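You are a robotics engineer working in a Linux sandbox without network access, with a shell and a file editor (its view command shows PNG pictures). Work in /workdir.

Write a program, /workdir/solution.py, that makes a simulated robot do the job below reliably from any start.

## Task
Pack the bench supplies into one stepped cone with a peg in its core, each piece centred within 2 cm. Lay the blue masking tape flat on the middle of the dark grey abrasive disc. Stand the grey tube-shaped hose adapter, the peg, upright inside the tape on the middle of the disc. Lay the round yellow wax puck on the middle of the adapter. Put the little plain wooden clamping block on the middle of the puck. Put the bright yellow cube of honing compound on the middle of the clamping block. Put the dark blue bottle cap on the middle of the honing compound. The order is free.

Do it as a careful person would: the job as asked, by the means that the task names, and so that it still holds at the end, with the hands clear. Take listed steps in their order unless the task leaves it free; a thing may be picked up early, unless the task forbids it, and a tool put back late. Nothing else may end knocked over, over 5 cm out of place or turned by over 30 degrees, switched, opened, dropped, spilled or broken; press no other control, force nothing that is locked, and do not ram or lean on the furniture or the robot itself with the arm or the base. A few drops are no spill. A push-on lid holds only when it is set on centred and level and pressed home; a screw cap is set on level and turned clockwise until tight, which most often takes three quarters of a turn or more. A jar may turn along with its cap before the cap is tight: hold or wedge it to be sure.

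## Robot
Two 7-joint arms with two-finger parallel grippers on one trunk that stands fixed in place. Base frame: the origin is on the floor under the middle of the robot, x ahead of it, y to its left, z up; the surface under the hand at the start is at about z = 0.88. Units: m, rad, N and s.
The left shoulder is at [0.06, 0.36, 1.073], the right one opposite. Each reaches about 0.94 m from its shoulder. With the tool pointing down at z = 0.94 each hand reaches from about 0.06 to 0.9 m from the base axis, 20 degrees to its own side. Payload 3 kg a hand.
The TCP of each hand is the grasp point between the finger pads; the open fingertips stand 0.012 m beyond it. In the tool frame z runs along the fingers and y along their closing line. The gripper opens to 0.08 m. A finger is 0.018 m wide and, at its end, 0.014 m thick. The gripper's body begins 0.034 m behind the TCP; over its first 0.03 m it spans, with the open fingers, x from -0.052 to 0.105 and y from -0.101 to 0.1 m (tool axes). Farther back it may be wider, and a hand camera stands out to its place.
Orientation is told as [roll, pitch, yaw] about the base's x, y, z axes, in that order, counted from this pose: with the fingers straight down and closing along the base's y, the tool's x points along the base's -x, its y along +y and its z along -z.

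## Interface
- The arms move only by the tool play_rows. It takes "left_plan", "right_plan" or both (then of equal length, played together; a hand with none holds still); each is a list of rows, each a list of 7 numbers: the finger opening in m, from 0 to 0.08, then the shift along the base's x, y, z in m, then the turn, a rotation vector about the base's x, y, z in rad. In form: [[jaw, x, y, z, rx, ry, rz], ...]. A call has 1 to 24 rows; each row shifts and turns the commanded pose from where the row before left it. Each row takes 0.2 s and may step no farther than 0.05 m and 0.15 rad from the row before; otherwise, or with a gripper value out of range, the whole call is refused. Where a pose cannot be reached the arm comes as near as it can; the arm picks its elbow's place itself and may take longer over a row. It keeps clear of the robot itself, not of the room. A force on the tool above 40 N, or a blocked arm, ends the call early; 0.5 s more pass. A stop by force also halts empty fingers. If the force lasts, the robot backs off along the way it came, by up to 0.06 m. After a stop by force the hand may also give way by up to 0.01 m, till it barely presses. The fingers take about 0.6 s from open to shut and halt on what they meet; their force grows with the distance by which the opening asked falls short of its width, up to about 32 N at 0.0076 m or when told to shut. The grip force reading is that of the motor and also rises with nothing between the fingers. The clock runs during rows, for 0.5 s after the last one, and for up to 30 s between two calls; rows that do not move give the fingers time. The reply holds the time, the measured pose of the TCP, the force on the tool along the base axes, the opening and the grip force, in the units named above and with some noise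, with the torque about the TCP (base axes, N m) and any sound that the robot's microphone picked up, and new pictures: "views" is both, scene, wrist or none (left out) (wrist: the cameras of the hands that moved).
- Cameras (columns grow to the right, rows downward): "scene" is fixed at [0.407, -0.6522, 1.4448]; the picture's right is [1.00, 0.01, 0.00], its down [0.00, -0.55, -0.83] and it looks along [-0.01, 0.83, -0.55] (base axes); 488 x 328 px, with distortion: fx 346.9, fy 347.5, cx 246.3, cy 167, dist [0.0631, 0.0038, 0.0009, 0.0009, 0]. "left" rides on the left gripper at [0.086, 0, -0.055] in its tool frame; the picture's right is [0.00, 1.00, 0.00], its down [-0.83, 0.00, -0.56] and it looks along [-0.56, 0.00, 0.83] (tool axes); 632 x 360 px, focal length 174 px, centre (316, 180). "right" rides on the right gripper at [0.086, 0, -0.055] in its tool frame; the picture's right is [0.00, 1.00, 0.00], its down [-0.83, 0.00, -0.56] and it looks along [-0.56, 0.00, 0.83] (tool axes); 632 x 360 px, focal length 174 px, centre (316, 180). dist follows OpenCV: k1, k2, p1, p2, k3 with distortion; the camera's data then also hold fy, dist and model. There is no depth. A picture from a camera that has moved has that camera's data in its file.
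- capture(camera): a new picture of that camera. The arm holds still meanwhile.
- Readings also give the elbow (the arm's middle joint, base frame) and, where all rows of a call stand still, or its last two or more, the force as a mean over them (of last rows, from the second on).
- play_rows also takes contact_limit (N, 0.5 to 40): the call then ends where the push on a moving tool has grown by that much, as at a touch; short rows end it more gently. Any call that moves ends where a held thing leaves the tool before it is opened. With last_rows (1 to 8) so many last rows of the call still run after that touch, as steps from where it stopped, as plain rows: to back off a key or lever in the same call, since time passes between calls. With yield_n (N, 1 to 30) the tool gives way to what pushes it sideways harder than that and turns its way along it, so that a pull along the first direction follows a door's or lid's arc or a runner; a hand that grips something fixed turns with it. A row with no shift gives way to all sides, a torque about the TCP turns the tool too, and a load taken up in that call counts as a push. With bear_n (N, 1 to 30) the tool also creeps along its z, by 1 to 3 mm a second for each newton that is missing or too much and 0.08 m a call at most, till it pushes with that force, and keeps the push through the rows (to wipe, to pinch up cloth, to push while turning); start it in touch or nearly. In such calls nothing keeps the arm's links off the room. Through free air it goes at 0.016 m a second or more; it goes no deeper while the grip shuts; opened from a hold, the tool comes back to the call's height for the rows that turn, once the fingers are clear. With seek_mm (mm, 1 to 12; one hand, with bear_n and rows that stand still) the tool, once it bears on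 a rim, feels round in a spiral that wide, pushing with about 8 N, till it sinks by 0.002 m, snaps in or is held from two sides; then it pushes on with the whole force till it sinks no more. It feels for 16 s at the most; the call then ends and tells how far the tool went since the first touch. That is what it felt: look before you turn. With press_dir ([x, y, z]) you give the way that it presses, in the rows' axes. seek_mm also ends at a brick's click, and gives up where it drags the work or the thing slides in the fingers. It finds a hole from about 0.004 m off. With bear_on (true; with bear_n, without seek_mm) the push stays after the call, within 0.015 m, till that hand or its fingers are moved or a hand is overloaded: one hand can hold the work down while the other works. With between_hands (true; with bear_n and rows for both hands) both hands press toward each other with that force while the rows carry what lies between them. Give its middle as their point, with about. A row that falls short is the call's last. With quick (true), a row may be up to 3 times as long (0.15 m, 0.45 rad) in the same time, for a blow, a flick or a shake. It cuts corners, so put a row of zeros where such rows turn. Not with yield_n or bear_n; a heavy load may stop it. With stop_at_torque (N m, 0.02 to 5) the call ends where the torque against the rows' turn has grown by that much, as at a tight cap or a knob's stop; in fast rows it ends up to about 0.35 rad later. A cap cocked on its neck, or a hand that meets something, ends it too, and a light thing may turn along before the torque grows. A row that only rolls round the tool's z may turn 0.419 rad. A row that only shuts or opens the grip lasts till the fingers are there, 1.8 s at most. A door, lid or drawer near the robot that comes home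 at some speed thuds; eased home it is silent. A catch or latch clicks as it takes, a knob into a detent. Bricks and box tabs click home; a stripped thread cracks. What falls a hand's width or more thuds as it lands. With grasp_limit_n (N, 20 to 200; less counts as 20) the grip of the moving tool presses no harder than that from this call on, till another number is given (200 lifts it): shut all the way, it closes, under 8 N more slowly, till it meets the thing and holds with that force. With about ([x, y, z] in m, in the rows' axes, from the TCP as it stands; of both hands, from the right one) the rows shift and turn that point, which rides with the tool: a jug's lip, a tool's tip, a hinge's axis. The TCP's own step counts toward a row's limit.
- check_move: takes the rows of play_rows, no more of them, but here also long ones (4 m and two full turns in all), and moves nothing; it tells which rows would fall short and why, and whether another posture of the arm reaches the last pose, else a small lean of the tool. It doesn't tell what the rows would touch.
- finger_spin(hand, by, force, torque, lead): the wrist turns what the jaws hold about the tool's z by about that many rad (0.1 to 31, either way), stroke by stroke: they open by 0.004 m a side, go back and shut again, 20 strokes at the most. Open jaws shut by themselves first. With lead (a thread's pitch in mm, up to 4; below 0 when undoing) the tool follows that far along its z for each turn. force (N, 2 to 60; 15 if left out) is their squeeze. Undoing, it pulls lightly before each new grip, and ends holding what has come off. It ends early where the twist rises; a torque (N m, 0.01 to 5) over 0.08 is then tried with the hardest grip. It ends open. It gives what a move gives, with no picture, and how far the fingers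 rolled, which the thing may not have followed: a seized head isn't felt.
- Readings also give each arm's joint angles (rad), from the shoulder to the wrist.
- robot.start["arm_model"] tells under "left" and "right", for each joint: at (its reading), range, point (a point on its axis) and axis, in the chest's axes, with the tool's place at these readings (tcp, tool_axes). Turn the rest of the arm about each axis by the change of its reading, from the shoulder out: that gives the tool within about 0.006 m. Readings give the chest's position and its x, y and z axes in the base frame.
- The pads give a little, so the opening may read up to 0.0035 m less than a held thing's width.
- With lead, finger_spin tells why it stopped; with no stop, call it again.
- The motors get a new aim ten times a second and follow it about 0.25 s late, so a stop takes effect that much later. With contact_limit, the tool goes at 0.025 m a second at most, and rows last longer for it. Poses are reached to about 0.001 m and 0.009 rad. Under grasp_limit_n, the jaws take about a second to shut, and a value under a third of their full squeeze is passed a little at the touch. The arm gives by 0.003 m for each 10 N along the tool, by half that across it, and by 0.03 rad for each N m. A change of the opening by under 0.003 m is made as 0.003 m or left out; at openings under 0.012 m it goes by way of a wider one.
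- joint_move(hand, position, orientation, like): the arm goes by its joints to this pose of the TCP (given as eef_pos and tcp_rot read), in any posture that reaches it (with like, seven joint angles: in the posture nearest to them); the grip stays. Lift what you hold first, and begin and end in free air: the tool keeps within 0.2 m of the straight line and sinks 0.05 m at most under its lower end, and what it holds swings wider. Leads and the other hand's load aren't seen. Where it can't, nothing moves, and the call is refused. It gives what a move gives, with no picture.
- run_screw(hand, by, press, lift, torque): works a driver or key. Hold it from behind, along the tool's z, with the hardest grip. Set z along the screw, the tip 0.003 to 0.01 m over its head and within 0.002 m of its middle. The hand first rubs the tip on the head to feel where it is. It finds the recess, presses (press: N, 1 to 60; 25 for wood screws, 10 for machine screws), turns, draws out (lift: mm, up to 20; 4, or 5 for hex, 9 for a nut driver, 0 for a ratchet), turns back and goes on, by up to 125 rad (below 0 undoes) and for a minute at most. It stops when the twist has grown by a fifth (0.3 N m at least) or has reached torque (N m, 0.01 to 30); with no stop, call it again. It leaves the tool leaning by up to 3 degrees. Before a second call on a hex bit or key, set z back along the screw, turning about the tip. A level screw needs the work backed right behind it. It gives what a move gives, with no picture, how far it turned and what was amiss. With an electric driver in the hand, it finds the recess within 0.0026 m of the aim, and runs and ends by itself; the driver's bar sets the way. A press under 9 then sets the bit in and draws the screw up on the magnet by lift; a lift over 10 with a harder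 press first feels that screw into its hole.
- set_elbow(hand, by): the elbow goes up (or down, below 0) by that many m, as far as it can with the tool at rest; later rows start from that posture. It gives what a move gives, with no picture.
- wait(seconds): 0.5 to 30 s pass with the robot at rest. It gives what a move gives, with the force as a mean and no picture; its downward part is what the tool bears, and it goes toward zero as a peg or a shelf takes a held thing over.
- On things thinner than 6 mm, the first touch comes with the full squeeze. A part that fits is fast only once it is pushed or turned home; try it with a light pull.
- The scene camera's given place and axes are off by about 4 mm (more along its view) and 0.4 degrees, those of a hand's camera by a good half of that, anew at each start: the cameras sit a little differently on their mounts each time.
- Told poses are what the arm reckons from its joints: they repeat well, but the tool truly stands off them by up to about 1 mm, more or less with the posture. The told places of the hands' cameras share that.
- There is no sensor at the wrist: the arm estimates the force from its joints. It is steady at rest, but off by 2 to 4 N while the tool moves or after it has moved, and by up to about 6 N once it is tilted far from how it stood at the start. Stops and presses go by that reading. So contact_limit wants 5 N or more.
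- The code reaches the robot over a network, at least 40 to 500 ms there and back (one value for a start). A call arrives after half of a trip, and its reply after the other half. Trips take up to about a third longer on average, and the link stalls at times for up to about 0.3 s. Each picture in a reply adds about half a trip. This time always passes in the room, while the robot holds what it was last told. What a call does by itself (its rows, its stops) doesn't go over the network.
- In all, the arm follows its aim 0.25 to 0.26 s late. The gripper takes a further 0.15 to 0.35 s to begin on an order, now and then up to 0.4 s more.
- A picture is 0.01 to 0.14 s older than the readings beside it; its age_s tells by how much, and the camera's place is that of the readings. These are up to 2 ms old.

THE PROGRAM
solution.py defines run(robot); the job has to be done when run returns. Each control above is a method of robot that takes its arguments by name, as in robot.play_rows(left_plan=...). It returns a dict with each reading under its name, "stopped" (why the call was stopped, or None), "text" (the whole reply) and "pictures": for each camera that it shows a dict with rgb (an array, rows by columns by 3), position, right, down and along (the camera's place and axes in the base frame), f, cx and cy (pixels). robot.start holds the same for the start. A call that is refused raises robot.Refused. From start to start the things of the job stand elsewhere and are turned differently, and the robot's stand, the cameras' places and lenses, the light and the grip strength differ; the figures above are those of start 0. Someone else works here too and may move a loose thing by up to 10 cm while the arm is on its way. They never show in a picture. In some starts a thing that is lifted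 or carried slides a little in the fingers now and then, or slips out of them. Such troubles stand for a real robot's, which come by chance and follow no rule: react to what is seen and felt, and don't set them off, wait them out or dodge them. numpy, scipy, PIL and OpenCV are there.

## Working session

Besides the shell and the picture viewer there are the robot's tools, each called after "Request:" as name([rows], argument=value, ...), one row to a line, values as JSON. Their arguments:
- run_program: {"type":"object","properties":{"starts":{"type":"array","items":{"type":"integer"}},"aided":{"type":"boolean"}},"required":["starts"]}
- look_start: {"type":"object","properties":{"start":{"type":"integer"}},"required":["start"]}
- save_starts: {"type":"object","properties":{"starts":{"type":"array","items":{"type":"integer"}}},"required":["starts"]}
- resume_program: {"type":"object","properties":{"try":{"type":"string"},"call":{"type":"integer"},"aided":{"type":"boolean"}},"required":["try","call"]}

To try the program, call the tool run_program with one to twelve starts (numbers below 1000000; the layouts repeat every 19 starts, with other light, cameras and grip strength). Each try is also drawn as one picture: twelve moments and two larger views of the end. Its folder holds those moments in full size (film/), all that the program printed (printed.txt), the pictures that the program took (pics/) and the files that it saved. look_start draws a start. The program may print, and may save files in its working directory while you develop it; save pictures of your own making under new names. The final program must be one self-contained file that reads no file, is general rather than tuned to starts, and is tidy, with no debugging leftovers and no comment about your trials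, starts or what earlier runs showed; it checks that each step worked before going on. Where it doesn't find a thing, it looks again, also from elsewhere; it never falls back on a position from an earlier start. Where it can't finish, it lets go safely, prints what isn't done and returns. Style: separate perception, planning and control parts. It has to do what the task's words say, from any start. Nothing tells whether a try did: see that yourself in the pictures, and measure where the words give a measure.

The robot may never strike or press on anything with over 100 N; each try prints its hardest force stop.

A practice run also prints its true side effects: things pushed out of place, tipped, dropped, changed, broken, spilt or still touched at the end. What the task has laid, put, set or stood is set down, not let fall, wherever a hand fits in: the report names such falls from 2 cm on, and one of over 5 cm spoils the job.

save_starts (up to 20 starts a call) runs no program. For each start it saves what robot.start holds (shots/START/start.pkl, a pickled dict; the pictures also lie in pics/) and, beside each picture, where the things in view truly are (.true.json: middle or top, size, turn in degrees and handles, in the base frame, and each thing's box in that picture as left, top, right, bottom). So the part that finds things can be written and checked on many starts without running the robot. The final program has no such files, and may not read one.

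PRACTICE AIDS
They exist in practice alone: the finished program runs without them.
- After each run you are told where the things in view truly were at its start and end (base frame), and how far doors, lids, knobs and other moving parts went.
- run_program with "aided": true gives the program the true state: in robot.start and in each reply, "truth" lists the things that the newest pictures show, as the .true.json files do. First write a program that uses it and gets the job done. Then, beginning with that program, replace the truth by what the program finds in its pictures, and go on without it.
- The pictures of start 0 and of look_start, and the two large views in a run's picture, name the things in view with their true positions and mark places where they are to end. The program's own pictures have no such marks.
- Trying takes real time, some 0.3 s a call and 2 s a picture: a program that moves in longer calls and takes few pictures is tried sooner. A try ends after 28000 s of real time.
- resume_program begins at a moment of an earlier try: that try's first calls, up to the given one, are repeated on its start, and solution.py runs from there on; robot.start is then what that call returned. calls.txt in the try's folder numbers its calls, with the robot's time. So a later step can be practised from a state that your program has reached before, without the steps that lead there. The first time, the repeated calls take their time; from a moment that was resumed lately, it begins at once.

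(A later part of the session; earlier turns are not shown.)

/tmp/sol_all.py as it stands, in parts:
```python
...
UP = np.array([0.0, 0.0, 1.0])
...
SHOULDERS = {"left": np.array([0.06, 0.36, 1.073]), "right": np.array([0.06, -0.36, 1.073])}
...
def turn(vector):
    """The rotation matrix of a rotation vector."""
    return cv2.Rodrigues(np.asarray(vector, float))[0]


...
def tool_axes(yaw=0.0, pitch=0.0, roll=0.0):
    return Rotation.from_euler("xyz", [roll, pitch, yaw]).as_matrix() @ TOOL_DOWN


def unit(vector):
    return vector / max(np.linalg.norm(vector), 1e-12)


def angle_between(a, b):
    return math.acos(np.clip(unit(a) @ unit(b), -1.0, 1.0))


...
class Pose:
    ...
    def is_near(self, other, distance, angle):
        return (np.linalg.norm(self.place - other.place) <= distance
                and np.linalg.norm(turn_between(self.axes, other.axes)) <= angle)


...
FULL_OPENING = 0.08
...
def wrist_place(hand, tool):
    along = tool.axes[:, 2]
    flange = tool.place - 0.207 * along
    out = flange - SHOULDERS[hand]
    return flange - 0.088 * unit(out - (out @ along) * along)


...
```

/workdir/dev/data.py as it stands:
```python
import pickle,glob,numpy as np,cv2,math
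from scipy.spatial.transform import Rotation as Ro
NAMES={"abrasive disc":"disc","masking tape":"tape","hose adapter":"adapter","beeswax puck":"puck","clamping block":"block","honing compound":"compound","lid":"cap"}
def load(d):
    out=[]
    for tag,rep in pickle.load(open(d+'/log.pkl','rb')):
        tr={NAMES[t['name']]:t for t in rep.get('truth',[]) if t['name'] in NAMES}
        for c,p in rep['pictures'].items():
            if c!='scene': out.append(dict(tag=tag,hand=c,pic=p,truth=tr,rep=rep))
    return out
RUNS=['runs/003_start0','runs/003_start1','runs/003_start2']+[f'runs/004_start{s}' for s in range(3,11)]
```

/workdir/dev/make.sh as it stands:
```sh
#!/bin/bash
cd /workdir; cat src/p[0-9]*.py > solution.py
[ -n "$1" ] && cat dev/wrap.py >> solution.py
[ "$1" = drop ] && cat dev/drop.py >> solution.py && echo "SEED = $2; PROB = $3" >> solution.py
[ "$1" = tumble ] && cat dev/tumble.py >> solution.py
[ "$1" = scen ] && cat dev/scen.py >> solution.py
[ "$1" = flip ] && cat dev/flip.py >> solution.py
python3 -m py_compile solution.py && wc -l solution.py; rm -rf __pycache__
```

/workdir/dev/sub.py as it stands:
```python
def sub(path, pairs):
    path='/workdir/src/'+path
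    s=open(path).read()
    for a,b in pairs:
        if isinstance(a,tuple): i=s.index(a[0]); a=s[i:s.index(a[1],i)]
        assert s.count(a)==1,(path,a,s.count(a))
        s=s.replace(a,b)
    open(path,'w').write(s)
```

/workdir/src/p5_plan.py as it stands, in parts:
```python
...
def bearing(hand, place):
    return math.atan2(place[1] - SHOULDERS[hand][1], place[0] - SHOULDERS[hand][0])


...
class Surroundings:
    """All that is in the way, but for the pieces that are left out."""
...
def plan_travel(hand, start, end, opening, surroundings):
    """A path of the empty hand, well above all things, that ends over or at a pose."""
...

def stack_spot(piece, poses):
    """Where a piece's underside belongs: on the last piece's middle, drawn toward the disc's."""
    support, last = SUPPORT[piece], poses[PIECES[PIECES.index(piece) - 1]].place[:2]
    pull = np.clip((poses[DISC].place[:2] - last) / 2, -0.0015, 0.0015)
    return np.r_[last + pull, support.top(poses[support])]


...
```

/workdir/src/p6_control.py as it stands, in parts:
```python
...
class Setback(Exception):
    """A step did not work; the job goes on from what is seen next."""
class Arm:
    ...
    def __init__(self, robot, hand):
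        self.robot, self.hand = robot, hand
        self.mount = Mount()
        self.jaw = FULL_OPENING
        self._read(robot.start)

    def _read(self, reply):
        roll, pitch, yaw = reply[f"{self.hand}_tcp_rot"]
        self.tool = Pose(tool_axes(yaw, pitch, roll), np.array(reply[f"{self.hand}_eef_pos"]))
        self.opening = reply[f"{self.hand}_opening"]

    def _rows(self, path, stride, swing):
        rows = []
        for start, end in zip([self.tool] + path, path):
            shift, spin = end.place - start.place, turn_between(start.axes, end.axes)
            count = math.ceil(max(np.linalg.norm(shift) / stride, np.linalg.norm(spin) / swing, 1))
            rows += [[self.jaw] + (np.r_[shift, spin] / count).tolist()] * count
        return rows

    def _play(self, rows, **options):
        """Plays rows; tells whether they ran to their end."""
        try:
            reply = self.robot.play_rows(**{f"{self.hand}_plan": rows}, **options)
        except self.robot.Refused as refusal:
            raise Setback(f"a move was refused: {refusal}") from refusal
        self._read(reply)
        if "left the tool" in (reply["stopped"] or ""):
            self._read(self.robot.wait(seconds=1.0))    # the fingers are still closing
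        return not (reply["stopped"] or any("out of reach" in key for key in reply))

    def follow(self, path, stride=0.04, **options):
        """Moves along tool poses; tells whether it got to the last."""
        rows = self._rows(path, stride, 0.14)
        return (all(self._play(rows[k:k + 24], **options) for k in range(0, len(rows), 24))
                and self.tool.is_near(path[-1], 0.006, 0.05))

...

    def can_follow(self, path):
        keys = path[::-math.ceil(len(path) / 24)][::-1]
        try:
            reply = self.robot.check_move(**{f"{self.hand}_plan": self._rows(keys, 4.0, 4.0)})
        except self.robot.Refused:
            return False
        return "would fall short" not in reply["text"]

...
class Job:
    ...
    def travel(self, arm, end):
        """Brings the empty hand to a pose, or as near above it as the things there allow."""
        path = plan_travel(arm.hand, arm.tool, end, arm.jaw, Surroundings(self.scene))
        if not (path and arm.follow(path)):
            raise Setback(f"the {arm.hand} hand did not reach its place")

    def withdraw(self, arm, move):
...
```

```bash
cd /workdir && cat > /tmp/j.py <<'EOF'
import pickle,sys,numpy as np
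def recs(p):
    f=open(p,'rb')
    while True:
        try: yield pickle.load(f)
        except EOFError: return
R=list(recs(sys.argv[1]+'/log.pkl'))
st=R[0][2]
for h in ('left','right'):
    print(h,[j['range'] for j in st['arm_model'][h]['joints']] if 'joints' in st['arm_model'][h] else st['arm_model'][h].keys())
lo,hi=int(sys.argv[2]),int(sys.argv[3])
for n,(name,k,rep,where) in enumerate(R):
    if name=='play_rows' and lo<=n<=hi:
        h='left' if 'left_plan' in k else 'right'
        if where.startswith('set_jaw'): continue
        print(n,h[0],where[7:24].ljust(17),np.round(rep[h+'_eef_pos'],2),np.round(rep[h+'_tcp_rot'],1),np.round(rep[h+'_joint angles'],1),np.round(rep[h+'_elbow'],2),'!' if any('out of reach' in x for x in rep) else '')
EOF
python3 /tmp/j.py runs/018_start36 285 368
```

```text
left dict_keys(['at', 'range', 'point', 'axis', 'slides', 'tcp', 'tool_axes'])
right dict_keys(['at', 'range', 'point', 'axis', 'slides', 'tcp', 'tool_axes'])
285 l lower<deliver     [0.49 0.17 0.9 ] [ 0.3  0.6 -1.4] [ 2.6 -0.4 -1.9  2.3 -1.1  1.3 -0.1] [0.24 0.38 1.35] 
287 l withdraw<deliver  [0.48 0.15 0.96] [ 0.3  0.6 -1.4] [ 2.5 -0.3 -1.8  2.3 -1.   1.3 -0.2] [0.2  0.37 1.37] 
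291 l travel<take       [0.49 0.19 1.01] [-0.2  0.1  0.5] [ 1.5 -0.7 -1.2  2.5 -0.6  0.8  1.2] [0.13 0.53 1.34] 
292 l travel<take       [0.49 0.21 1.01] [0.  0.7 1.5] [ 1.5 -0.8 -1.3  2.6 -0.1  0.7  1.8] [0.12 0.58 1.31] 
295 l reach_round<take  [0.49 0.21 0.93] [0.  0.7 1.6] [ 1.7 -0.8 -1.6  2.6 -0.1  0.5  1.6] [0.16 0.57 1.3 ] 
297 l reach_round<take  [0.49 0.19 0.9 ] [-0.   0.7  1.6] [ 1.8 -0.7 -1.7  2.6 -0.   0.3  1.6] [0.19 0.56 1.3 ] 
300 l carry<deliver     [0.5  0.12 0.92] [-0.5  0.3  1. ] [ 2.1 -0.4 -1.8  2.7 -0.2 -0.   1.5] [0.2  0.44 1.36] 
302 l carry<deliver     [0.51 0.09 1.  ] [-0.6  0.   0.8] [ 1.6 -0.3 -1.2  2.6 -0.4  0.1  1.6] [0.14 0.4  1.39] 
304 l carry<deliver     [0.51 0.07 1.07] [-0.6 -0.3  0.7] [ 1.3 -0.3 -0.8  2.5 -0.7  0.3  1.7] [0.11 0.41 1.39] 
306 l carry<deliver     [ 0.52 -0.01  1.09] [-0.  -0.8 -0. ] [ 1.2 -0.1 -0.5  2.3 -1.2  0.6  1.6] [0.11 0.33 1.39] 
308 l lower<deliver     [ 0.52 -0.01  1.07] [ 0.  -0.9 -0.1] [ 1.2 -0.1 -0.5  2.3 -1.3  0.5  1.7] [0.12 0.32 1.39] 
309 l lower<deliver     [ 0.52 -0.01  1.07] [ 0.  -0.8 -0. ] [ 1.2 -0.  -0.5  2.3 -1.3  0.5  1.7] [0.12 0.32 1.39] 
311 l withdraw<deliver  [ 0.5  -0.01  1.12] [ 0.  -0.8 -0. ] [ 1.3 -0.2 -0.5  2.3 -1.2  0.7  1.6] [0.1  0.36 1.4 ] 
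314 l travel<look_from  [0.55 0.02 1.14] [ 0.   0.  -2.1] [ 1.4  0.1 -0.8  1.8  0.1  1.2 -1.6] [0.14 0.28 1.38] 
315 l travel<look_from  [0.55 0.03 1.14] [ 0.  -0.  -2.2] [ 1.3  0.2 -0.8  1.8  0.1  1.3 -1.7] [0.14 0.27 1.38] 
317 l travel<look_from  [0.5  0.02 1.14] [ 0.  -0.  -0.8] [ 1.4 -0.  -0.7  1.9 -0.   1.2 -0.1] [0.12 0.32 1.39] 
319 l travel<look_from  [ 0.5  -0.03  1.14] [-0.   0.   0.6] [ 1.5  0.1 -0.8  1.8  0.1  1.3  1.3] [0.12 0.27 1.38] 
321 l travel<look_from  [ 0.55 -0.04  1.14] [-0.  0.  2.] [ 1.6  1.4 -2.   1.5  1.4  2.   2.1] [0.12 0.05 1.17] 
323 l travel<rest       [0.32 0.57 1.11] [-0. -0. -0.] [ 1.7  0.9 -2.5  2.6  0.5  1.4 -1.1] [0.08 0.16 1.33] 
325 r travel<take       [ 0.49 -0.01  1.16] [-0.  -0.9 -0. ] [-1.6  0.3  2.5  2.3 -1.3  0.9  1.7] [ 0.11 -0.4   1.39] 
328 r reach_round<take  [ 0.49 -0.01  1.09] [-0.  -0.9 -0. ] [-1.6  0.2  2.4  2.4 -1.4  0.8  1.9] [ 0.11 -0.36  1.4 ] 
330 r reach_round<take  [ 0.52 -0.01  1.07] [ 0.  -0.9 -0. ] [-1.6  0.1  2.4  2.3 -1.5  0.7  1.9] [ 0.12 -0.33  1.39] 
333 r carry<deliver     [ 0.56 -0.2   0.92] [-0.   0.6 -0. ] [-2.2 -0.6  2.4  1.8  0.5  1.6 -0. ] [ 0.25 -0.21  1.3 ] 
335 r lower<deliver     [ 0.56 -0.19  0.91] [ 0.   0.6 -0. ] [-2.2 -0.6  2.4  1.8  0.5  1.6 -0. ] [ 0.25 -0.21  1.29] 
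336 r lower<deliver     [ 0.56 -0.19  0.91] [ 0.   0.6 -0. ] [-2.2 -0.7  2.4  1.8  0.5  1.6 -0. ] [ 0.25 -0.21  1.29] 
338 r withdraw<deliver  [ 0.58 -0.2   0.96] [ 0.   0.6 -0. ] [-2.3 -0.6  2.3  1.6  0.5  1.7 -0. ] [ 0.25 -0.22  1.3 ] 
342 r travel<take       [ 0.54 -0.2   1.01] [-0.2  0.1  1.9] [-2.1  0.2  2.4  2.4 -0.3  0.6 -1.4] [ 0.11 -0.38  1.4 ] 
343 r travel<take       [ 0.52 -0.2   1.01] [0.  0.7 3.1] [-2.2  0.3  2.4  2.6 -1.6  0.3 -1.5] [ 0.09 -0.41  1.39] 
346 r reach_round<take  [ 0.52 -0.19  0.93] [-0.   0.7  3.1] [-2.1 -0.   2.4  2.5 -2.   0.2 -0.9] [ 0.14 -0.33  1.39] 
348 r reach_round<take  [ 0.54 -0.19  0.9 ] [-0.   0.7  3.1] [-2.2 -0.2  2.5  2.4 -2.2  0.1 -0.6] [ 0.17 -0.29  1.37] 
351 r carry<deliver     [ 0.58 -0.15  0.92] [-0.3  0.4  2.8] [-2.1 -0.5  2.3  2.  -2.2 -0.5 -0.2] [ 0.22 -0.23  1.32] 
353 r carry<deliver     [ 0.59 -0.13  0.92] [-0.4  0.2  2.7] [-2.6 -0.5  2.9  1.8 -2.6 -0.6  0.3] [ 0.26 -0.27  1.31] !
355 r carry<deliver     [ 0.59 -0.13  0.92] [-0.4  0.2  2.7] [-2.6 -0.5  2.8  1.8 -2.6 -0.6  0.3] [ 0.26 -0.27  1.31] !
357 r sink_till_touch<a [ 0.59 -0.13  0.91] [-0.4  0.2  2.7] [-2.6 -0.5  2.8  1.8 -2.4 -0.6  0.2] [ 0.27 -0.26  1.31] 
359 r withdraw<abandon  [ 0.57 -0.14  0.94] [-0.4  0.2  2.7] [-2.6 -0.4  2.8  1.8 -2.6 -0.6  0.3] [ 0.25 -0.28  1.33] !
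361 r travel<look_from  [ 0.57 -0.14  0.95] [-0.4  0.2  2.7] [-2.6 -0.4  2.8  1.8 -2.6 -0.6  0.3] [ 0.24 -0.28  1.33] !
363 r travel<look_from  [ 0.57 -0.14  0.95] [-0.4  0.2  2.7] [-2.6 -0.4  2.8  1.8 -2.6 -0.6  0.3] [ 0.24 -0.28  1.33] !
365 r travel<look_from  [ 0.57 -0.14  0.96] [-0.4  0.2  2.7] [-2.6 -0.4  2.8  1.8 -2.6 -0.6  0.3] [ 0.24 -0.28  1.33] !
367 r travel<look_from  [ 0.57 -0.14  0.96] [-0.4  0.2  2.7] [-2.6 -0.4  2.8  1.9 -2.6 -0.6  0.3] [ 0.24 -0.28  1.34] !
```

```bash
cd /workdir && ls -d runs/*/ | wc -l && ls runs/*/log.pkl | wc -l && cat > /tmp/j2.py <<'EOF'
import pickle,sys,glob,numpy as np
def recs(p):
    f=open(p,'rb')
    while True:
        try: yield pickle.load(f)
        except Exception: return
out=[]
for p in sorted(glob.glob('/workdir/runs/01[0-8]*/log.pkl')):
    for n,r in enumerate(recs(p)):
        name,k,rep=r[:3]
        if n==0 and not out: print(rep['arm_model']['left']['range'],rep['arm_model']['left']['point'],rep['arm_model']['left']['axis'])
        if name=='play_rows':
            h='left' if 'left_plan' in k else 'right'
            out.append((p.split('/')[-2],n,h,r[3],rep[h+'_eef_pos'],rep[h+'_tcp_rot'],rep[h+'_joint angles'],rep[h+'_elbow'],any('out of reach' in x for x in rep)))
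pickle.dump(out,open('/tmp/joints.pkl','wb')); print(len(out))
EOF
time python3 /tmp/j2.py
```

```text
95
50Traceback (most recent call last):
  File "/tmp/j2.py", line 11, in <module>
    if n==0 and not out: print(rep['arm_model']['left']['range'],rep['arm_model']['left']['point'],rep['arm_model']['left']['axis'])
                               ~~~^^^^^^^^^^^^^
TypeError: tuple indices must be integers or slices, not str

real	0m0.406s
user	0m0.260s
sys	0m0.064s
```

```bash
cd /workdir && python3 - <<'EOF'
import re
s=open('/tmp/j2.py').read()
s=s.replace("    for n,r in enumerate(recs(p)):\n        name,k,rep=r[:3]\n","    for n,r in enumerate(recs(p)):\n        if not(isinstance(r,tuple) and len(r)==4 and isinstance(r[2],dict)): break\n        name,k,rep=r[:3]\n")
open('/tmp/j2.py','w').write(s)
EOF
time python3 /tmp/j2.py
```

```text
[[-2.86234, 2.86234], [-1.72788, 1.72788], [-2.86234, 2.86234], [0.10472, 3.03687], [-2.86234, 2.86234], [-0.57596, 3.12414], [-3.64774, 2.07694]] [[0.06, 0.36, 0.0], [0.06, 0.36, 0.0], [0.0352, 0.3681, 0.3149], [0.1111, 0.3362, 0.3217], [0.4732, 0.1843, 0.3218], [0.4732, 0.1843, 0.3218], [0.5545, 0.1504, 0.2149]] [[0.0, 0.0, -1.0], [0.3106, 0.9505, 0.0], [0.0783, -0.0256, -0.9966], [0.3868, 0.9222, 0.0067], [-0.9022, 0.3769, 0.2098], [0.3854, 0.9227, -0.0001], [-0.0007, 0.0003, 1.0]]
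6523
real	0m6.540s
user	0m1.303s
sys	0m2.284s
```

```bash
cd /workdir && cat > /tmp/j3.py <<'EOF'
import sys; sys.path.insert(0,'/workdir/dev')
from lib import *
D=pickle.load(open('/tmp/joints.pkl','rb'))
def bend(hand,tool):
    out=wrist_place(hand,tool)-SHOULDERS[hand]; span=np.linalg.norm(out)
    dip=math.acos(np.clip((span**2+.393**2-.327**2)/(2*span*.393),-1,1))-0.21
    fore=turn(unit(np.cross(UP,out))*dip)@out
    return angle_between(fore,tool.axes[:,2])
rows=[]
for run,n,h,w,p,e,q,el,bad in D:
    t=Pose(tool_axes(e[2],e[1],e[0]),np.array(p)); rows.append((bend(h,t),q[5],bad,angle_between(t.axes[:,2],-UP)))
R=np.array(rows)
for lo,hi in zip([0,.1,.2,.3,.4,.5,.6,.8,1,1.5],[.1,.2,.3,.4,.5,.6,.8,1,1.5,3.2]):
    m=(R[:,0]>=lo)&(R[:,0]<hi)
    if m.any(): print(lo,hi,m.sum(),'J6 pct',np.round(np.percentile(R[m,1],[0,10,50,90,100]),2),'bad',int(R[m,2].sum()),'lean',np.round(np.percentile(R[m,3],[0,50,100]),2))
import collections
print(collections.Counter((d[0],d[3].split('<')[1]) for d in D if d[8]))
print([(d[0],d[1],round(d[6][5],2),round(r[0],2)) for d,r in zip(D,R) if d[6][5]<.1 and d[0]!='018_start36'][:60])
EOF
python3 /tmp/j3.py
```

```text
0 0.1 10 J6 pct [-0.42 -0.42 -0.35  0.47  0.47] bad 0 lean [0.81 0.94 1.03]
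0.1 0.2 29 J6 pct [-0.58 -0.57  0.47  0.93  0.96] bad 1 lean [0.74 1.01 1.06]
0.2 0.3 26 J6 pct [-0.4  -0.3   0.14  0.67  0.92] bad 0 lean [0.64 0.88 1.06]
0.3 0.4 45 J6 pct [-0.25 -0.13  0.03  0.55  1.08] bad 0 lean [0.51 0.8  1.05]
0.4 0.5 31 J6 pct [-0.5  -0.04  0.07  0.44  0.58] bad 0 lean [0.39 0.73 0.94]
0.5 0.6 48 J6 pct [-0.58 -0.17  0.26  0.78  1.22] bad 2 lean [0.26 0.73 0.95]
0.6 0.8 122 J6 pct [-0.59 -0.58  0.3   0.65  1.13] bad 28 lean [0.22 0.66 0.95]
0.8 1 319 J6 pct [0.15 0.5  0.55 0.86 1.32] bad 0 lean [0.   0.01 1.08]
1 1.5 2840 J6 pct [0.37 0.66 0.92 1.14 1.84] bad 3 lean [0.   0.   1.08]
1.5 3.2 3053 J6 pct [0.85 1.16 1.33 1.95 2.52] bad 19 lean [0.   0.01 1.1 ]
Counter({('018_start36', 'travel'): 30, ('012_start31', 'travel'): 3, ('017_start36', 'travel'): 3, ('018_start36', 'carry'): 3, ('017_start36', 'carry'): 2, ('018_start36', 'withdraw'): 2, ('018_start46', 'travel'): 2, ('018_start53', 'carry'): 2, ('012_start28', 'lower'): 1, ('014_start33', 'travel'): 1, ('017_start36', 'withdraw'): 1, ('018_start43', 'travel'): 1, ('018_start53', 'sink_till_touch'): 1, ('018_start53', 'travel'): 1})
[('012_start28', 234, 0.07, np.float64(0.34)), ('012_start28', 235, 0.07, np.float64(0.34)), ('012_start28', 353, -0.58, np.float64(0.16)), ('012_start28', 355, -0.57, np.float64(0.16)), ('012_start28', 356, -0.57, np.float64(0.17)), ('012_start28', 357, -0.57, np.float64(0.16)), ('012_start28', 358, -0.41, np.float64(0.07)), ('012_start28', 359, -0.42, np.float64(0.07)), ('012_start30', 206, -0.29, np.float64(0.15)), ('012_start30', 208, -0.35, np.float64(0.09)), ('012_start30', 209, -0.36, np.float64(0.09)), ('012_start30', 210, -0.36, np.float64(0.09)), ('012_start30', 211, -0.11, np.float64(0.31)), ('012_start30', 212, -0.11, np.float64(0.31)), ('012_start31',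 407, 0.05, np.float64(0.47)), ('012_start31', 409, -0.07, np.float64(0.2)), ('017_start36', 127, -0.01, np.float64(0.42)), ('017_start36', 129, -0.09, np.float64(0.34)), ('017_start36', 130, -0.09, np.float64(0.35)), ('017_start36', 148, 0.08, np.float64(0.77)), ('017_start36', 149, 0.08, np.float64(0.76)), ('017_start36', 329, 0.05, np.float64(0.69)), ('017_start36', 331, -0.15, np.float64(0.45)), ('017_start36', 333, -0.04, np.float64(0.46)), ('017_start36', 335, -0.04, np.float64(0.3)), ('017_start36', 337, -0.08, np.float64(0.26)), ('017_start36', 338, -0.1, np.float64(0.25)), ('017_start36', 339, -0.1, np.float64(0.25)), ('017_start36', 340, 0.09, np.float64(0.39)), ('017_start36', 341, 0.09, np.float64(0.39)), ('017_start38', 172, -0.04, np.float64(0.37)), ('017_start38', 174, -0.17, np.float64(0.25)), ('017_start38', 175, -0.17, np.float64(0.25)), ('017_start38', 186, -0.13, np.float64(0.29)), ('017_start38', 187, -0.13, np.float64(0.3)), ('017_start38', 189, -0.41, np.float64(0.07)), ('017_start38', 191, -0.53, np.float64(0.12)), ('017_start38', 192, -0.53, np.float64(0.12)), ('017_start38', 319, 0.03, np.float64(0.39)), ('017_start38', 321, -0.03, np.float64(0.33)), ('017_start38', 322, -0.04, np.float64(0.32)), ('017_start38', 323, -0.04, np.float64(0.31)), ('017_start38', 342, 0.1, np.float64(0.08)), ('017_start38', 343, 0.1, np.float64(0.09)), ('017_start38', 360, 0.01, np.float64(0.7)), ('017_start38', 362, -0.13, np.float64(0.61)), ('017_start38', 363, -0.13, np.float64(0.61)), ('017_start38', 365, -0.04, np.float64(0.41)), ('017_start41', 135, -0.15, np.float64(0.38)), ('017_start41', 137, -0.23, np.float64(0.34)), ('017_start41', 138, -0.25, np.float64(0.33)), ('017_start41', 139, -0.25, np.float64(0.33)), ('017_start41', 140, 0.04, np.float64(0.54)), ('017_start41',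 141, 0.04, np.float64(0.54)), ('017_start46', 130, 0.07, np.float64(0.55)), ('017_start46', 132, -0.13, np.float64(0.36)), ('017_start46', 133, -0.13, np.float64(0.36)), ('017_start46', 166, 0.1, np.float64(0.67)), ('017_start46', 168, -0.16, np.float64(0.51)), ('017_start46', 170, -0.17, np.float64(0.51))]
```

```bash
cd /workdir && sed -n '366,372p' runs/018_start36/calls.txt | cut -c1-160; cat src/p[0-9]*.py > solution.py && cat >> solution.py <<'EOF'

def run(robot):
    def show(tag, r):
        print(tag, r.get('stopped'), r['right_eef_pos'], r['right_tcp_rot'], r['right_joint angles'], r.get('time'), r['text'][:300].replace('\n', '|') if tag != 'start' else '')
    show('start', robot.start) if 'right_eef_pos' in robot.start else print(robot.start.keys())
    home = [0.309, 0.147, 0.086, 1.614, -0.012, 1.382, 0.394]
    for kw in (dict(like=home), dict()):
        try:
            r = robot.joint_move(hand='right', position=[0.57, -0.14, 1.25], orientation=[0, 0, 0.4], **kw); show('jm %s' % list(kw), r)
        except robot.Refused as e: print('refused', list(kw), e)
    robot.capture(camera='scene')
EOF
```

```text
366 616.4 s capture
367 617.3 s play_rows
368 617.4 s capture
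369 628.1 s check_move
370 628.4 s check_move
371 628.8 s check_move
372 629.1 s check_move
```

Request:
resume_program(try="018_start36", call=367, aided=true)

```text
start 36: the program ran to its end; ended at 624 s after 3 calls; force stops 0; side effects: none; picture: runs/019_start36/film.png
truly, at the start (base frame, m): masking tape middle [0.5, 0.159, 0.892], turned -90.0 degrees; abrasive disc middle [0.529, -0.004, 0.884], turned -16.0 degrees; hose adapter middle [0.506, 0.497, 0.925], turned 24.0 degrees; beeswax puck middle [0.446, -0.209, 0.891], turned -150.0 degrees; clamping block middle [0.814, -0.106, 0.893], turned 101.0 degrees; honing compound middle [0.421, -0.341, 0.893], turned -172.0 degrees; lid middle [0.58, -0.291, 0.888], turned -90.0 degrees; worn carbide insert middle [0.679, 0.27, 0.954], turned -108.0 degrees; walnut panel middle [0.709, -0.251, 0.889], turned -90.0 degrees; helical cutterhead middle [0.679, 0.28, 0.923], turned -90.0 degrees; sanding block middle [0.684, -0.411, 0.895], turned -5.0 degrees; cutterhead cradle middle [0.679, 0.27, 0.903], turned -90.0 degrees; wax tin lid middle [0.604, -0.511, 0.916], turned -90.0 degrees; carbide insert middle [0.662, 0.07, 0.885], turned -90.0 degrees; beech blank middle [0.474, -0.491, 0.9], turned -85.0 degrees; carbide insert middle [0.686, 0.07, 0.885], turned -72.0 degrees
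truly, at the end (base frame, m): masking tape middle [0.529, -0.004, 0.901], turned -92.0 degrees; abrasive disc middle [0.529, -0.004, 0.884], turned -16.0 degrees; hose adapter middle [0.53, -0.003, 0.934], turned -6.0 degrees; beeswax puck middle [0.527, -0.004, 0.99], turned -151.0 degrees; clamping block middle [0.528, -0.004, 1.014], turned 8.0 degrees; honing compound middle [0.528, -0.006, 1.04], turned -52.0 degrees; lid middle [0.563, -0.122, 0.888], turned -74.0 degrees; walnut panel middle [0.709, -0.251, 0.889], turned -90.0 degrees; carbide insert middle [0.662, 0.03, 0.885], turned -81.0 degrees; waterstone middle [0.674, 0.56, 0.898], turned -90.0 degrees; carbide insert middle [0.686, 0.03, 0.885], turned -63.0 degrees; insert tray middle [0.674, 0.05, 0.888], turned -90.0 degrees; carbide insert middle [0.662, 0.07, 0.885], turned -90.0 degrees; carbide insert middle [0.686, 0.07, 0.885], turned -72.0 degrees; star wrench middle [0.79, 0.06, 0.889], turned -90.0 degrees
start None [0.5709, -0.1411, 0.9581] [-0.389, 0.197, 2.674] [-2.569, -0.386, 2.806, 1.852, -2.615, -0.574, 0.318] 617.3 
jm ['like'] None [0.5704, -0.1398, 1.2498] [0.0, -0.002, 0.398] [0.22, -0.005, 0.187, 1.616, 0.0, 1.529, 0.009] 623.3 time: 623.3|left_eef_pos: [0.319, 0.5706, 1.1087]|left_tcp_rot: [-0.003, 0.0, 0.002]|left_contact_force: [-0.1, 0.1, 0.2]|left_ft_torque: [-0.07, -0.1, 0.09]|left_opening: 0.0477|left_finger_force: 0.1|left_joint angles: [1.705, 0.881, -2.532, 2.595, 0.471, 1.358, -1.126]|left_elbow: [0.0799, 0.1551
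jm [] None [0.5705, -0.1399, 1.2499] [-0.002, -0.002, 0.4] [0.22, -0.005, 0.187, 1.616, 0.0, 1.531, 0.009] 624.0 time: 624.0|left_eef_pos: [0.3191, 0.5707, 1.1087]|left_tcp_rot: [-0.003, 0.0, 0.002]|left_contact_force: [0.1, 0.0, 0.1]|left_ft_torque: [-0.07, -0.09, 0.08]|left_opening: 0.0477|left_finger_force: 0.1|left_joint angles: [1.705, 0.881, -2.532, 2.595, 0.471, 1.358, -1.126]|left_elbow: [0.0799, 0.155
```

```bash
cd /workdir && cat > /tmp/e.py <<'EOF'
import sys; sys.path.insert(0,'/workdir/dev')
from sub import sub
sub('p6_control.py',[
('''        self.jaw = FULL_OPENING
        self._read(robot.start)
''','''        self.jaw = FULL_OPENING
        self.easy_posture = list(robot.start[f"{hand}_joint angles"])
        self._read(robot.start)
'''),
('''        self.opening = reply[f"{self.hand}_opening"]

''','''        self.opening = reply[f"{self.hand}_opening"]
        self.fell_short = any("out of reach" in key for key in reply)

    def _command(self, control, **arguments):
        try:
            reply = control(**arguments)
        except self.robot.Refused as refusal:
            raise Setback(f"a move was refused: {refusal}") from refusal
        self._read(reply)
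        return reply["stopped"]

'''),
('''        try:
            reply = self.robot.play_rows(**{f"{self.hand}_plan": rows}, **options)
        except self.robot.Refused as refusal:
            raise Setback(f"a move was refused: {refusal}") from refusal
        self._read(reply)
        if "left the tool" in (reply["stopped"] or ""):
            self._read(self.robot.wait(seconds=1.0))    # the fingers are still closing
        return not (reply["stopped"] or any("out of reach" in key for key in reply))
''','''        stopped = self._command(self.robot.play_rows, **{f"{self.hand}_plan": rows}, **options)
        if "left the tool" in (stopped or ""):
            self._command(self.robot.wait, seconds=1.0)     # the fingers are still closing
        return not (stopped or self.fell_short)
'''),
('''    def can_follow(self, path):
''','''    def unwind(self):
        """Frees an arm that stands at its joints' ends: goes up by the joints, to an easy posture."""
        place = high_above(self.hand, self.tool.place)
        self._command(self.robot.joint_move, hand=self.hand, position=place.tolist(),
                      orientation=[0.0, 0.0, bearing(self.hand, place)], like=self.easy_posture)

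    def can_follow(self, path):
'''),
('''        path = plan_travel(arm.hand, arm.tool, end, arm.jaw, Surroundings(self.scene))
        if not (path and arm.follow(path)):
            raise Setback(f"the {arm.hand} hand did not reach its place")
''','''        for last_try in (False, True):
            start = arm.tool
            path = plan_travel(arm.hand, start, end, arm.jaw, Surroundings(self.scene))
            if path and arm.follow(path):
                return
            if last_try or not (arm.fell_short and arm.tool.is_near(start, 0.02, 0.1)):
                raise Setback(f"the {arm.hand} hand did not reach its place")
            arm.unwind()
''')])
sub('p5_plan.py',[('''def stack_spot(piece, poses):
''','''def high_above(hand, place):
    """The point of easy reach, well over all things, that lies nearest above a place."""
    out = (place - SHOULDERS[hand]) * (1, 1, 0)
    return SHOULDERS[hand] + np.clip(np.linalg.norm(out), 0.35, 0.6) * unit(out) + 0.18 * UP


def stack_spot(piece, poses):
''')])
EOF
python3 /tmp/e.py; awk 'length>100' src/*.py; dev/make.sh flip
```

```text
        """Frees an arm that stands at its joints' ends: goes up by the joints, to an easy posture."""
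1917 solution.py
```

```bash
cd /workdir && python3 - <<'EOF'
import sys; sys.path.insert(0,'/workdir/dev')
from sub import sub
sub('p6_control.py',[('''"""Frees an arm that stands at its joints' ends: goes up by the joints, to an easy posture."""''','''"""Frees an arm that is caught at its joints' ends: it goes up into an easy posture."""''')])
EOF
awk 'length>100' src/*.py; dev/make.sh flip
```

```text
1917 solution.py
```

Request:
run_program(starts=[36,57,58,59,61,62], aided=true)

```text
start 36: the program ran to its end; ended at 722 s after 421 calls; force stops 0; side effects: none; picture: runs/020_start36/film.png
truly, at the start (base frame, m): masking tape middle [0.5, 0.159, 0.892], turned -90.0 degrees; abrasive disc middle [0.529, -0.004, 0.884], turned -16.0 degrees; hose adapter middle [0.506, 0.497, 0.925], turned 24.0 degrees; beeswax puck middle [0.446, -0.209, 0.891], turned -150.0 degrees; clamping block middle [0.814, -0.106, 0.893], turned 101.0 degrees; honing compound middle [0.421, -0.341, 0.893], turned -172.0 degrees; lid middle [0.58, -0.291, 0.888], turned -90.0 degrees; worn carbide insert middle [0.679, 0.27, 0.954], turned -108.0 degrees; walnut panel middle [0.709, -0.251, 0.889], turned -90.0 degrees; helical cutterhead middle [0.679, 0.28, 0.923], turned -90.0 degrees; sanding block middle [0.684, -0.411, 0.895], turned -5.0 degrees; cutterhead cradle middle [0.679, 0.27, 0.903], turned -90.0 degrees; wax tin lid middle [0.604, -0.511, 0.916], turned -90.0 degrees; carbide insert middle [0.662, 0.07, 0.885], turned -90.0 degrees; beech blank middle [0.474, -0.491, 0.9], turned -85.0 degrees; carbide insert middle [0.686, 0.07, 0.885], turned -72.0 degrees
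truly, at the end (base frame, m): masking tape middle [0.528, -0.004, 0.901], turned -91.0 degrees; abrasive disc middle [0.529, -0.004, 0.884], turned -16.0 degrees; hose adapter middle [0.53, -0.004, 0.934], turned -6.0 degrees; beeswax puck middle [0.53, -0.007, 0.99], turned -151.0 degrees; clamping block middle [0.528, -0.006, 1.014], turned 74.0 degrees; honing compound middle [0.528, -0.006, 1.04], turned -51.0 degrees; lid middle [0.528, -0.005, 1.061], turned -149.0 degrees; beech blank middle [0.474, -0.491, 0.9], turned -85.0 degrees; wax tin lid middle [0.604, -0.511, 0.916], turned -90.0 degrees; wax tin middle [0.604, -0.511, 0.899], turned -90.0 degrees; wooden mallet middle [0.594, -0.671, 0.91], turned 2.0 degrees; sanding block middle [0.684, -0.411, 0.895], turned -5.0 degrees

start 57: the program ran to its end; ended at 798 s after 442 calls; force stops 0; side effects: none; picture: runs/020_start57/film.png
truly, at the start (base frame, m): masking tape middle [0.469, 0.234, 0.892], turned 14.0 degrees; abrasive disc middle [0.45, 0.047, 0.884], turned -90.0 degrees; hose adapter middle [0.462, 0.4, 0.925], turned -14.0 degrees; beeswax puck middle [0.392, -0.128, 0.891], turned -52.0 degrees; clamping block middle [0.712, -0.071, 0.893], turned 19.0 degrees; honing compound middle [0.52, -0.067, 0.893], turned -3.0 degrees; lid middle [0.53, -0.233, 0.888], turned -90.0 degrees; worn carbide insert middle [0.629, 0.22, 0.954], turned -108.0 degrees; helical cutterhead middle [0.629, 0.23, 0.923], turned -90.0 degrees; cutterhead cradle middle [0.629, 0.22, 0.903], turned -90.0 degrees; waterstone middle [0.624, 0.51, 0.898], turned -90.0 degrees; brass brush middle [0.711, 0.219, 0.889], turned -87.0 degrees; carbide insert middle [0.612,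 -0.02, 0.885], turned -81.0 degrees; bench dog middle [0.784, 0.27, 0.891], turned -10.0 degrees; carbide insert middle [0.636, -0.02, 0.885], turned -63.0 degrees; insert tray middle [0.624, 0.0, 0.888], turned -90.0 degrees
truly, at the end (base frame, m): masking tape middle [0.449, 0.047, 0.901], turned 16.0 degrees; abrasive disc middle [0.45, 0.047, 0.884], turned -90.0 degrees; hose adapter middle [0.45, 0.047, 0.934], turned -44.0 degrees; beeswax puck middle [0.449, 0.048, 0.99], turned -47.0 degrees; clamping block middle [0.448, 0.048, 1.014], turned -40.0 degrees; honing compound middle [0.449, 0.048, 1.04], turned -33.0 degrees; lid middle [0.45, 0.048, 1.061], turned -35.0 degrees; beech blank middle [0.424, -0.433, 0.9], turned -85.0 degrees; wax tin lid middle [0.554, -0.453, 0.916], turned -90.0 degrees; wax tin middle [0.554, -0.453, 0.899], turned -90.0 degrees; wooden mallet middle [0.544, -0.613, 0.91], turned 2.0 degrees; waterstone middle [0.624, 0.51, 0.898], turned -90.0 degrees; pine board middle [0.514, 0.89, 0.894], turned -90.0 degrees; sanding block middle [0.634, -0.353, 0.895], turned -5.0 degrees; bench chisel middle [0.709, 0.504, 0.891], turned 180.0 degrees

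start 58: the program ran to its end; ended at 750 s after 427 calls; force stops 0; side effects: none; picture: runs/020_start58/film.png
truly, at the start (base frame, m): masking tape middle [0.409, 0.249, 0.892], turned 88.0 degrees; abrasive disc middle [0.45, 0.11, 0.884], turned -90.0 degrees; hose adapter middle [0.523, 0.667, 0.925], turned 123.0 degrees; beeswax puck middle [0.384, -0.051, 0.891], turned 58.0 degrees; clamping block middle [0.554, -0.097, 0.893], turned 14.0 degrees; honing compound middle [0.455, -0.163, 0.893], turned 89.0 degrees; lid middle [0.53, -0.17, 0.888], turned -90.0 degrees; waterstone middle [0.624, 0.51, 0.898], turned -90.0 degrees; carbide insert middle [0.612, -0.02, 0.885], turned -81.0 degrees; carbide insert middle [0.612, 0.02, 0.885], turned -90.0 degrees; insert tray middle [0.624, 0.0, 0.888], turned -90.0 degrees; carbide insert middle [0.636, -0.02, 0.885], turned -63.0 degrees; worn carbide insert middle [0.629, 0.22, 0.954], turned -108.0 degrees; carbide insert middle [0.636, 0.02, 0.885], turned -72.0 degrees; helical cutterhead middle [0.629, 0.23, 0.923], turned -90.0 degrees; walnut panel middle [0.659, -0.13, 0.889], turned -90.0 degrees
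truly, at the end (base frame, m): masking tape middle [0.45, 0.11, 0.901], turned 89.0 degrees; abrasive disc middle [0.45, 0.11, 0.884], turned -90.0 degrees; hose adapter middle [0.45, 0.109, 0.934], turned 63.0 degrees; beeswax puck middle [0.449, 0.11, 0.99], turned 59.0 degrees; clamping block middle [0.45, 0.109, 1.014], turned -16.0 degrees; honing compound middle [0.45, 0.11, 1.04], turned 59.0 degrees; lid middle [0.451, 0.106, 1.061], turned -127.0 degrees; beech blank middle [0.424, -0.37, 0.9], turned -85.0 degrees; wax tin lid middle [0.554, -0.39, 0.916], turned -90.0 degrees; wooden mallet middle [0.544, -0.55, 0.91], turned 2.0 degrees; wax tin middle [0.554, -0.39, 0.899], turned -90.0 degrees; waterstone middle [0.624, 0.51, 0.898], turned -90.0 degrees; pine board middle [0.514, 0.89, 0.894], turned -90.0 degrees; bench chisel middle [0.709, 0.504, 0.891], turned 180.0 degrees
truly, parts that move: walnut peg slides from 0 (shut) to 20 (open) mm: 0 at the start, 0 to 0 on the way, 0 at the end

start 59: the program ran to its end; ended at 1123 s after 492 calls; force stops 0; side effects: rust spray/cap on the floor; picture: runs/020_start59/film.png
truly, at the start (base frame, m): masking tape middle [0.4, 0.272, 0.892], turned -41.0 degrees; abrasive disc middle [0.425, 0.073, 0.884], turned 72.0 degrees; hose adapter middle [0.387, 0.409, 0.925], turned -103.0 degrees; beeswax puck middle [0.405, -0.259, 0.891], turned 72.0 degrees; clamping block middle [0.735, -0.104, 0.893], turned -121.0 degrees; honing compound middle [0.379, -0.155, 0.893], turned -66.0 degrees; lid middle [0.586, -0.28, 0.888], turned -90.0 degrees; worn carbide insert middle [0.629, 0.22, 0.954], turned -108.0 degrees; helical cutterhead middle [0.629, 0.23, 0.923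], turned -90.0 degrees; cutterhead cradle middle [0.629, 0.22, 0.903], turned -90.0 degrees; carbide insert middle [0.612, -0.02, 0.885], turned -81.0 degrees; waterstone middle [0.624, 0.51, 0.898], turned -90.0 degrees; carbide insert middle [0.636, -0.02, 0.885], turned -63.0 degrees; insert tray middle [0.624, 0.0, 0.888], turned -90.0 degrees; carbide insert middle [0.612, 0.02, 0.885], turned -90.0 degrees; brass brush middle [0.711, 0.219, 0.889], turned -87.0 degrees
truly, at the end (base frame, m): masking tape middle [0.424, 0.072, 0.901], turned -41.0 degrees; abrasive disc middle [0.425, 0.073, 0.884], turned 72.0 degrees; hose adapter middle [0.425, 0.072, 0.934], turned -133.0 degrees; beeswax puck middle [0.424, 0.074, 0.99], turned 72.0 degrees; clamping block middle [0.425, 0.073, 1.014], turned -90.0 degrees; honing compound middle [0.427, 0.069, 1.04], turned -32.0 degrees; beech blank middle [0.48, -0.48, 0.9], turned -85.0 degrees; wax tin lid middle [0.61, -0.5, 0.916], turned -90.0 degrees; wax tin middle [0.61, -0.5, 0.899], turned -90.0 degrees; waterstone middle [0.624, 0.51, 0.898], turned -90.0 degrees; wooden mallet middle [0.6, -0.66, 0.91], turned 2.0 degrees; pine board middle [0.515, 0.89, 0.894], turned -90.0 degrees; bench chisel middle [0.709, 0.504, 0.891], turned 180.0 degrees

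start 61: the program ran to its end; ended at 1193 s after 612 calls; force stops 1, the hardest at 40 N; side effects: none; picture: runs/020_start61/film.png
truly, at the start (base frame, m): masking tape middle [0.451, 0.225, 0.892], turned -97.0 degrees; abrasive disc middle [0.382, 0.04, 0.884], turned -43.0 degrees; hose adapter middle [0.378, 0.473, 0.925], turned -7.0 degrees; beeswax puck middle [0.321, -0.19, 0.891], turned -162.0 degrees; clamping block middle [0.455, -0.169, 0.893], turned -26.0 degrees; honing compound middle [0.297, -0.32, 0.893], turned -96.0 degrees; lid middle [0.442, -0.23, 0.888], turned -90.0 degrees; worn carbide insert middle [0.579, 0.27, 0.954], turned -108.0 degrees; helical cutterhead middle [0.579, 0.28, 0.923], turned -90.0 degrees; walnut panel middle [0.571, -0.19, 0.889], turned -90.0 degrees; sanding block middle [0.546, -0.35, 0.895], turned -5.0 degrees; cutterhead cradle middle [0.579, 0.27, 0.903], turned -90.0 degrees; brass brush middle [0.661, 0.269, 0.889], turned -87.0 degrees; wax tin lid middle [0.466, -0.45, 0.916], turned -90.0 degrees; carbide insert middle [0.562, 0.07, 0.885], turned -90.0 degrees; carbide insert middle [0.586, 0.07, 0.885], turned -72.0 degrees
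truly, at the end (base frame, m): masking tape middle [0.382, 0.039, 0.901], turned -99.0 degrees; abrasive disc middle [0.382, 0.04, 0.884], turned -43.0 degrees; hose adapter middle [0.383, 0.039, 0.934], turned -71.0 degrees; beeswax puck middle [0.382, 0.041, 0.99], turned -162.0 degrees; clamping block middle [0.381, 0.041, 1.014], turned -26.0 degrees; honing compound middle [0.381, 0.04, 1.04], turned -36.0 degrees; lid middle [0.383, 0.04, 1.061], turned -34.0 degrees; beech blank middle [0.336, -0.43, 0.9], turned -85.0 degrees; wax tin lid middle [0.466, -0.45, 0.916], turned -90.0 degrees; wax tin middle [0.466, -0.45, 0.899], turned -90.0 degrees; wooden mallet middle [0.456, -0.61, 0.91], turned 2.0 degrees; waterstone middle [0.574, 0.56, 0.898], turned -90.0 degrees; sanding block middle [0.546, -0.35, 0.895], turned -5.0 degrees; bench chisel middle [0.659, 0.554, 0.891], turned 180.0 degrees; helical cutterhead middle [0.579, 0.28, 0.923], turned -90.0 degrees; bench chisel middle [0.705, 0.554, 0.891], turned 178.0 degrees

start 62: the program ran to its end; ended at 699 s after 407 calls; force stops 0; side effects: none; picture: runs/020_start62/film.png
truly, at the start (base frame, m): masking tape middle [0.435, 0.098, 0.892], turned 99.0 degrees; abrasive disc middle [0.514, -0.095, 0.884], turned -85.0 degrees; hose adapter middle [0.484, 0.323, 0.925], turned -164.0 degrees; beeswax puck middle [0.707, -0.164, 0.891], turned -159.0 degrees; clamping block middle [0.415, -0.31, 0.893], turned 71.0 degrees; honing compound middle [0.556, -0.282, 0.893], turned -106.0 degrees; lid middle [0.58, -0.336, 0.888], turned -90.0 degrees; worn carbide insert middle [0.679, 0.22, 0.954], turned -108.0 degrees; helical cutterhead middle [0.679, 0.23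, 0.923], turned -90.0 degrees; cutterhead cradle middle [0.679, 0.22, 0.903], turned -90.0 degrees; brass brush middle [0.761, 0.219, 0.889], turned -87.0 degrees; carbide insert middle [0.662, 0.02, 0.885], turned -90.0 degrees; carbide insert middle [0.686, 0.02, 0.885], turned -72.0 degrees; insert tray middle [0.674, 0.0, 0.888], turned -90.0 degrees; star wrench middle [0.79, 0.01, 0.889], turned -90.0 degrees; carbide insert middle [0.662, -0.02, 0.885], turned -81.0 degrees
truly, at the end (base frame, m): masking tape middle [0.514, -0.095, 0.901], turned 100.0 degrees; abrasive disc middle [0.514, -0.095, 0.884], turned -85.0 degrees; hose adapter middle [0.514, -0.094, 0.934], turned 166.0 degrees; beeswax puck middle [0.51, -0.095, 0.99], turned -69.0 degrees; clamping block middle [0.512, -0.094, 1.014], turned 71.0 degrees; honing compound middle [0.513, -0.094, 1.04], turned -76.0 degrees; lid middle [0.514, -0.09, 1.061], turned -15.0 degrees; beech blank middle [0.474, -0.536, 0.9], turned -85.0 degrees; wax tin lid middle [0.604, -0.556, 0.916], turned -90.0 degrees; wax tin middle [0.604, -0.556, 0.899], turned -90.0 degrees; waterstone middle [0.674, 0.51, 0.898], turned -90.0 degrees; wooden mallet middle [0.594, -0.716, 0.91], turned 2.0 degrees; sanding block middle [0.684, -0.456, 0.895], turned -5.0 degrees
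```

```bash
cd /workdir; for s in 36 57 58 59 61 62; do echo "== $s"; grep -v "^   #\|^      truth\|^      confirm\|^$\|find_fallen" runs/020_start$s/printed.txt | sed 's/Taking the /T /; s/ to the stack./ ->S/; s/ to another place./ ->aside/; s/Looking from where the hand is.*/LOOKSHORT/; s/clamping //; s/bottle //; s/\[.*\]//' | uniq -c | sed 's/^ *1 //' | cut -c1-90 | tr '\n' ';'; echo; grep -c joint_move runs/020_start$s/calls.txt; done
```

```text
== 36
T masking tape ->S;Setback: the masking tape is not where it was.;T masking tape ->S;T hose adapter ->S;T wax puck ->S;T block ->S;LIED block;T block ->aside;T block ->S;ENDS block  1 -> -1;T block ->aside;T block ->S;ENDS block  1 -> 1;T honing compound ->S;T cap ->S;LIED cap;T cap ->aside;T cap ->S;ENDS cap  1 -> -1;T cap ->aside;T cap ->S;      2 ENDS cap  1 -> 1;The stack is complete.;
1
== 57
T masking tape ->S;T hose adapter ->S;T wax puck ->S;Setback: the wax puck is not where it was.;T wax puck ->S;T block ->S;LIED block;T block ->aside;T block ->S;ENDS block  1 -> -1;T block ->aside;T block ->S;Setback: the block is not where it was.;T block ->S;ENDS block  1 -> 1;T honing compound ->S;T cap ->S;Setback: the cap slipped out of the fingers.;T cap ->S;LIED cap;T cap ->aside;T cap ->S;ENDS cap  1 -> -1;T cap ->aside;      2 The cap has slid in the fingers.;T cap ->S;      2 ENDS cap  1 -> 1;The stack is complete.;
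0
== 58
T masking tape ->S;T hose adapter ->S;T wax puck ->S;Setback: the wax puck is not where it was.;T wax puck ->S;T block ->S;LIED block;T block ->aside;T block ->S;ENDS block  1 -> -1;T block ->aside;T block ->S;Setback: the block is not where it was.;T block ->S;ENDS block  1 -> 1;T honing compound ->S;T cap ->S;LIED cap;T cap ->aside;      2 The cap has slid in the fingers.;T cap ->S;ENDS cap  1 -> -1;T cap ->aside;T cap ->S;      2 ENDS cap  1 -> 1;The stack is complete.;
0
== 59
T masking tape ->S;T hose adapter ->S;T wax puck ->S;T block ->S;LIED block;T block ->aside;T block ->S;ENDS block  1 -> -1;T block ->aside;T block ->S;ENDS block  1 -> 1;T honing compound ->S;T cap ->S;LIED cap;T cap ->aside;T cap ->S;ENDS cap  1 -> -1;T cap ->aside;T cap ->S;The cap has slid in the fingers.;      3 Searching for cap.;Not done: cap.;
0
== 61
T masking tape ->S;T hose adapter ->S;The hose adapter has slid in the fingers.;T wax puck ->S;T block ->S;LIED block;T block ->aside;T block ->S;ENDS block  1 -> -1;T block ->aside;The block has slid in the fingers.;T block ->S;ENDS block  1 -> 1;T honing compound ->S;LOOKSHORT;Setback: the honing compound slipped out of the fingers.;T honing compound ->S;Setback: the honing compound slipped out of the fingers.;LOOKSHORT;Setback: the hand was held up with the honing compound.;T honing compound ->S;LOOKSHORT;Setback: the honing compound slipped out of the fingers.;T honing compound ->S;LOOKSHORT;Setback: the honing compound slipped out of the fingers.;T honing compound ->S;LOOKSHORT;Setback: the honing compound slipped out of the fingers.;T honing compound ->S;LOOKSHORT;Setback: the honing compound slipped out of the fingers.;T honing compound ->S;The honing compound has slid in the fingers.;Setback: the honing compound slipped out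 of the fingers.;T honing compound ->S;T cap ->S;LIED cap;T cap ->aside;T cap ->S;The cap has slid in the fingers.;ENDS cap  1 -> -1;T cap ->aside;T cap ->S;LOOKSHORT;ENDS cap  1 -> 1;LOOKSHORT;ENDS cap  1 -> 1;The stack is complete.;
0
== 62
T masking tape ->S;T hose adapter ->S;T wax puck ->S;T block ->S;LIED block;T block ->aside;T block ->S;LOOKSHORT;ENDS block  1 -> -1;T block ->aside;T block ->S;ENDS block  1 -> 1;T honing compound ->S;T cap ->S;LIED cap;T cap ->aside;T cap ->S;ENDS cap  1 -> -1;T cap ->aside;T cap ->S;The cap has slid in the fingers.;Setback: there is no way on with the cap.;T cap ->S;LOOKSHORT;ENDS cap  1 -> 1;LOOKSHORT;ENDS cap  1 -> 1;The stack is complete.;
0
```

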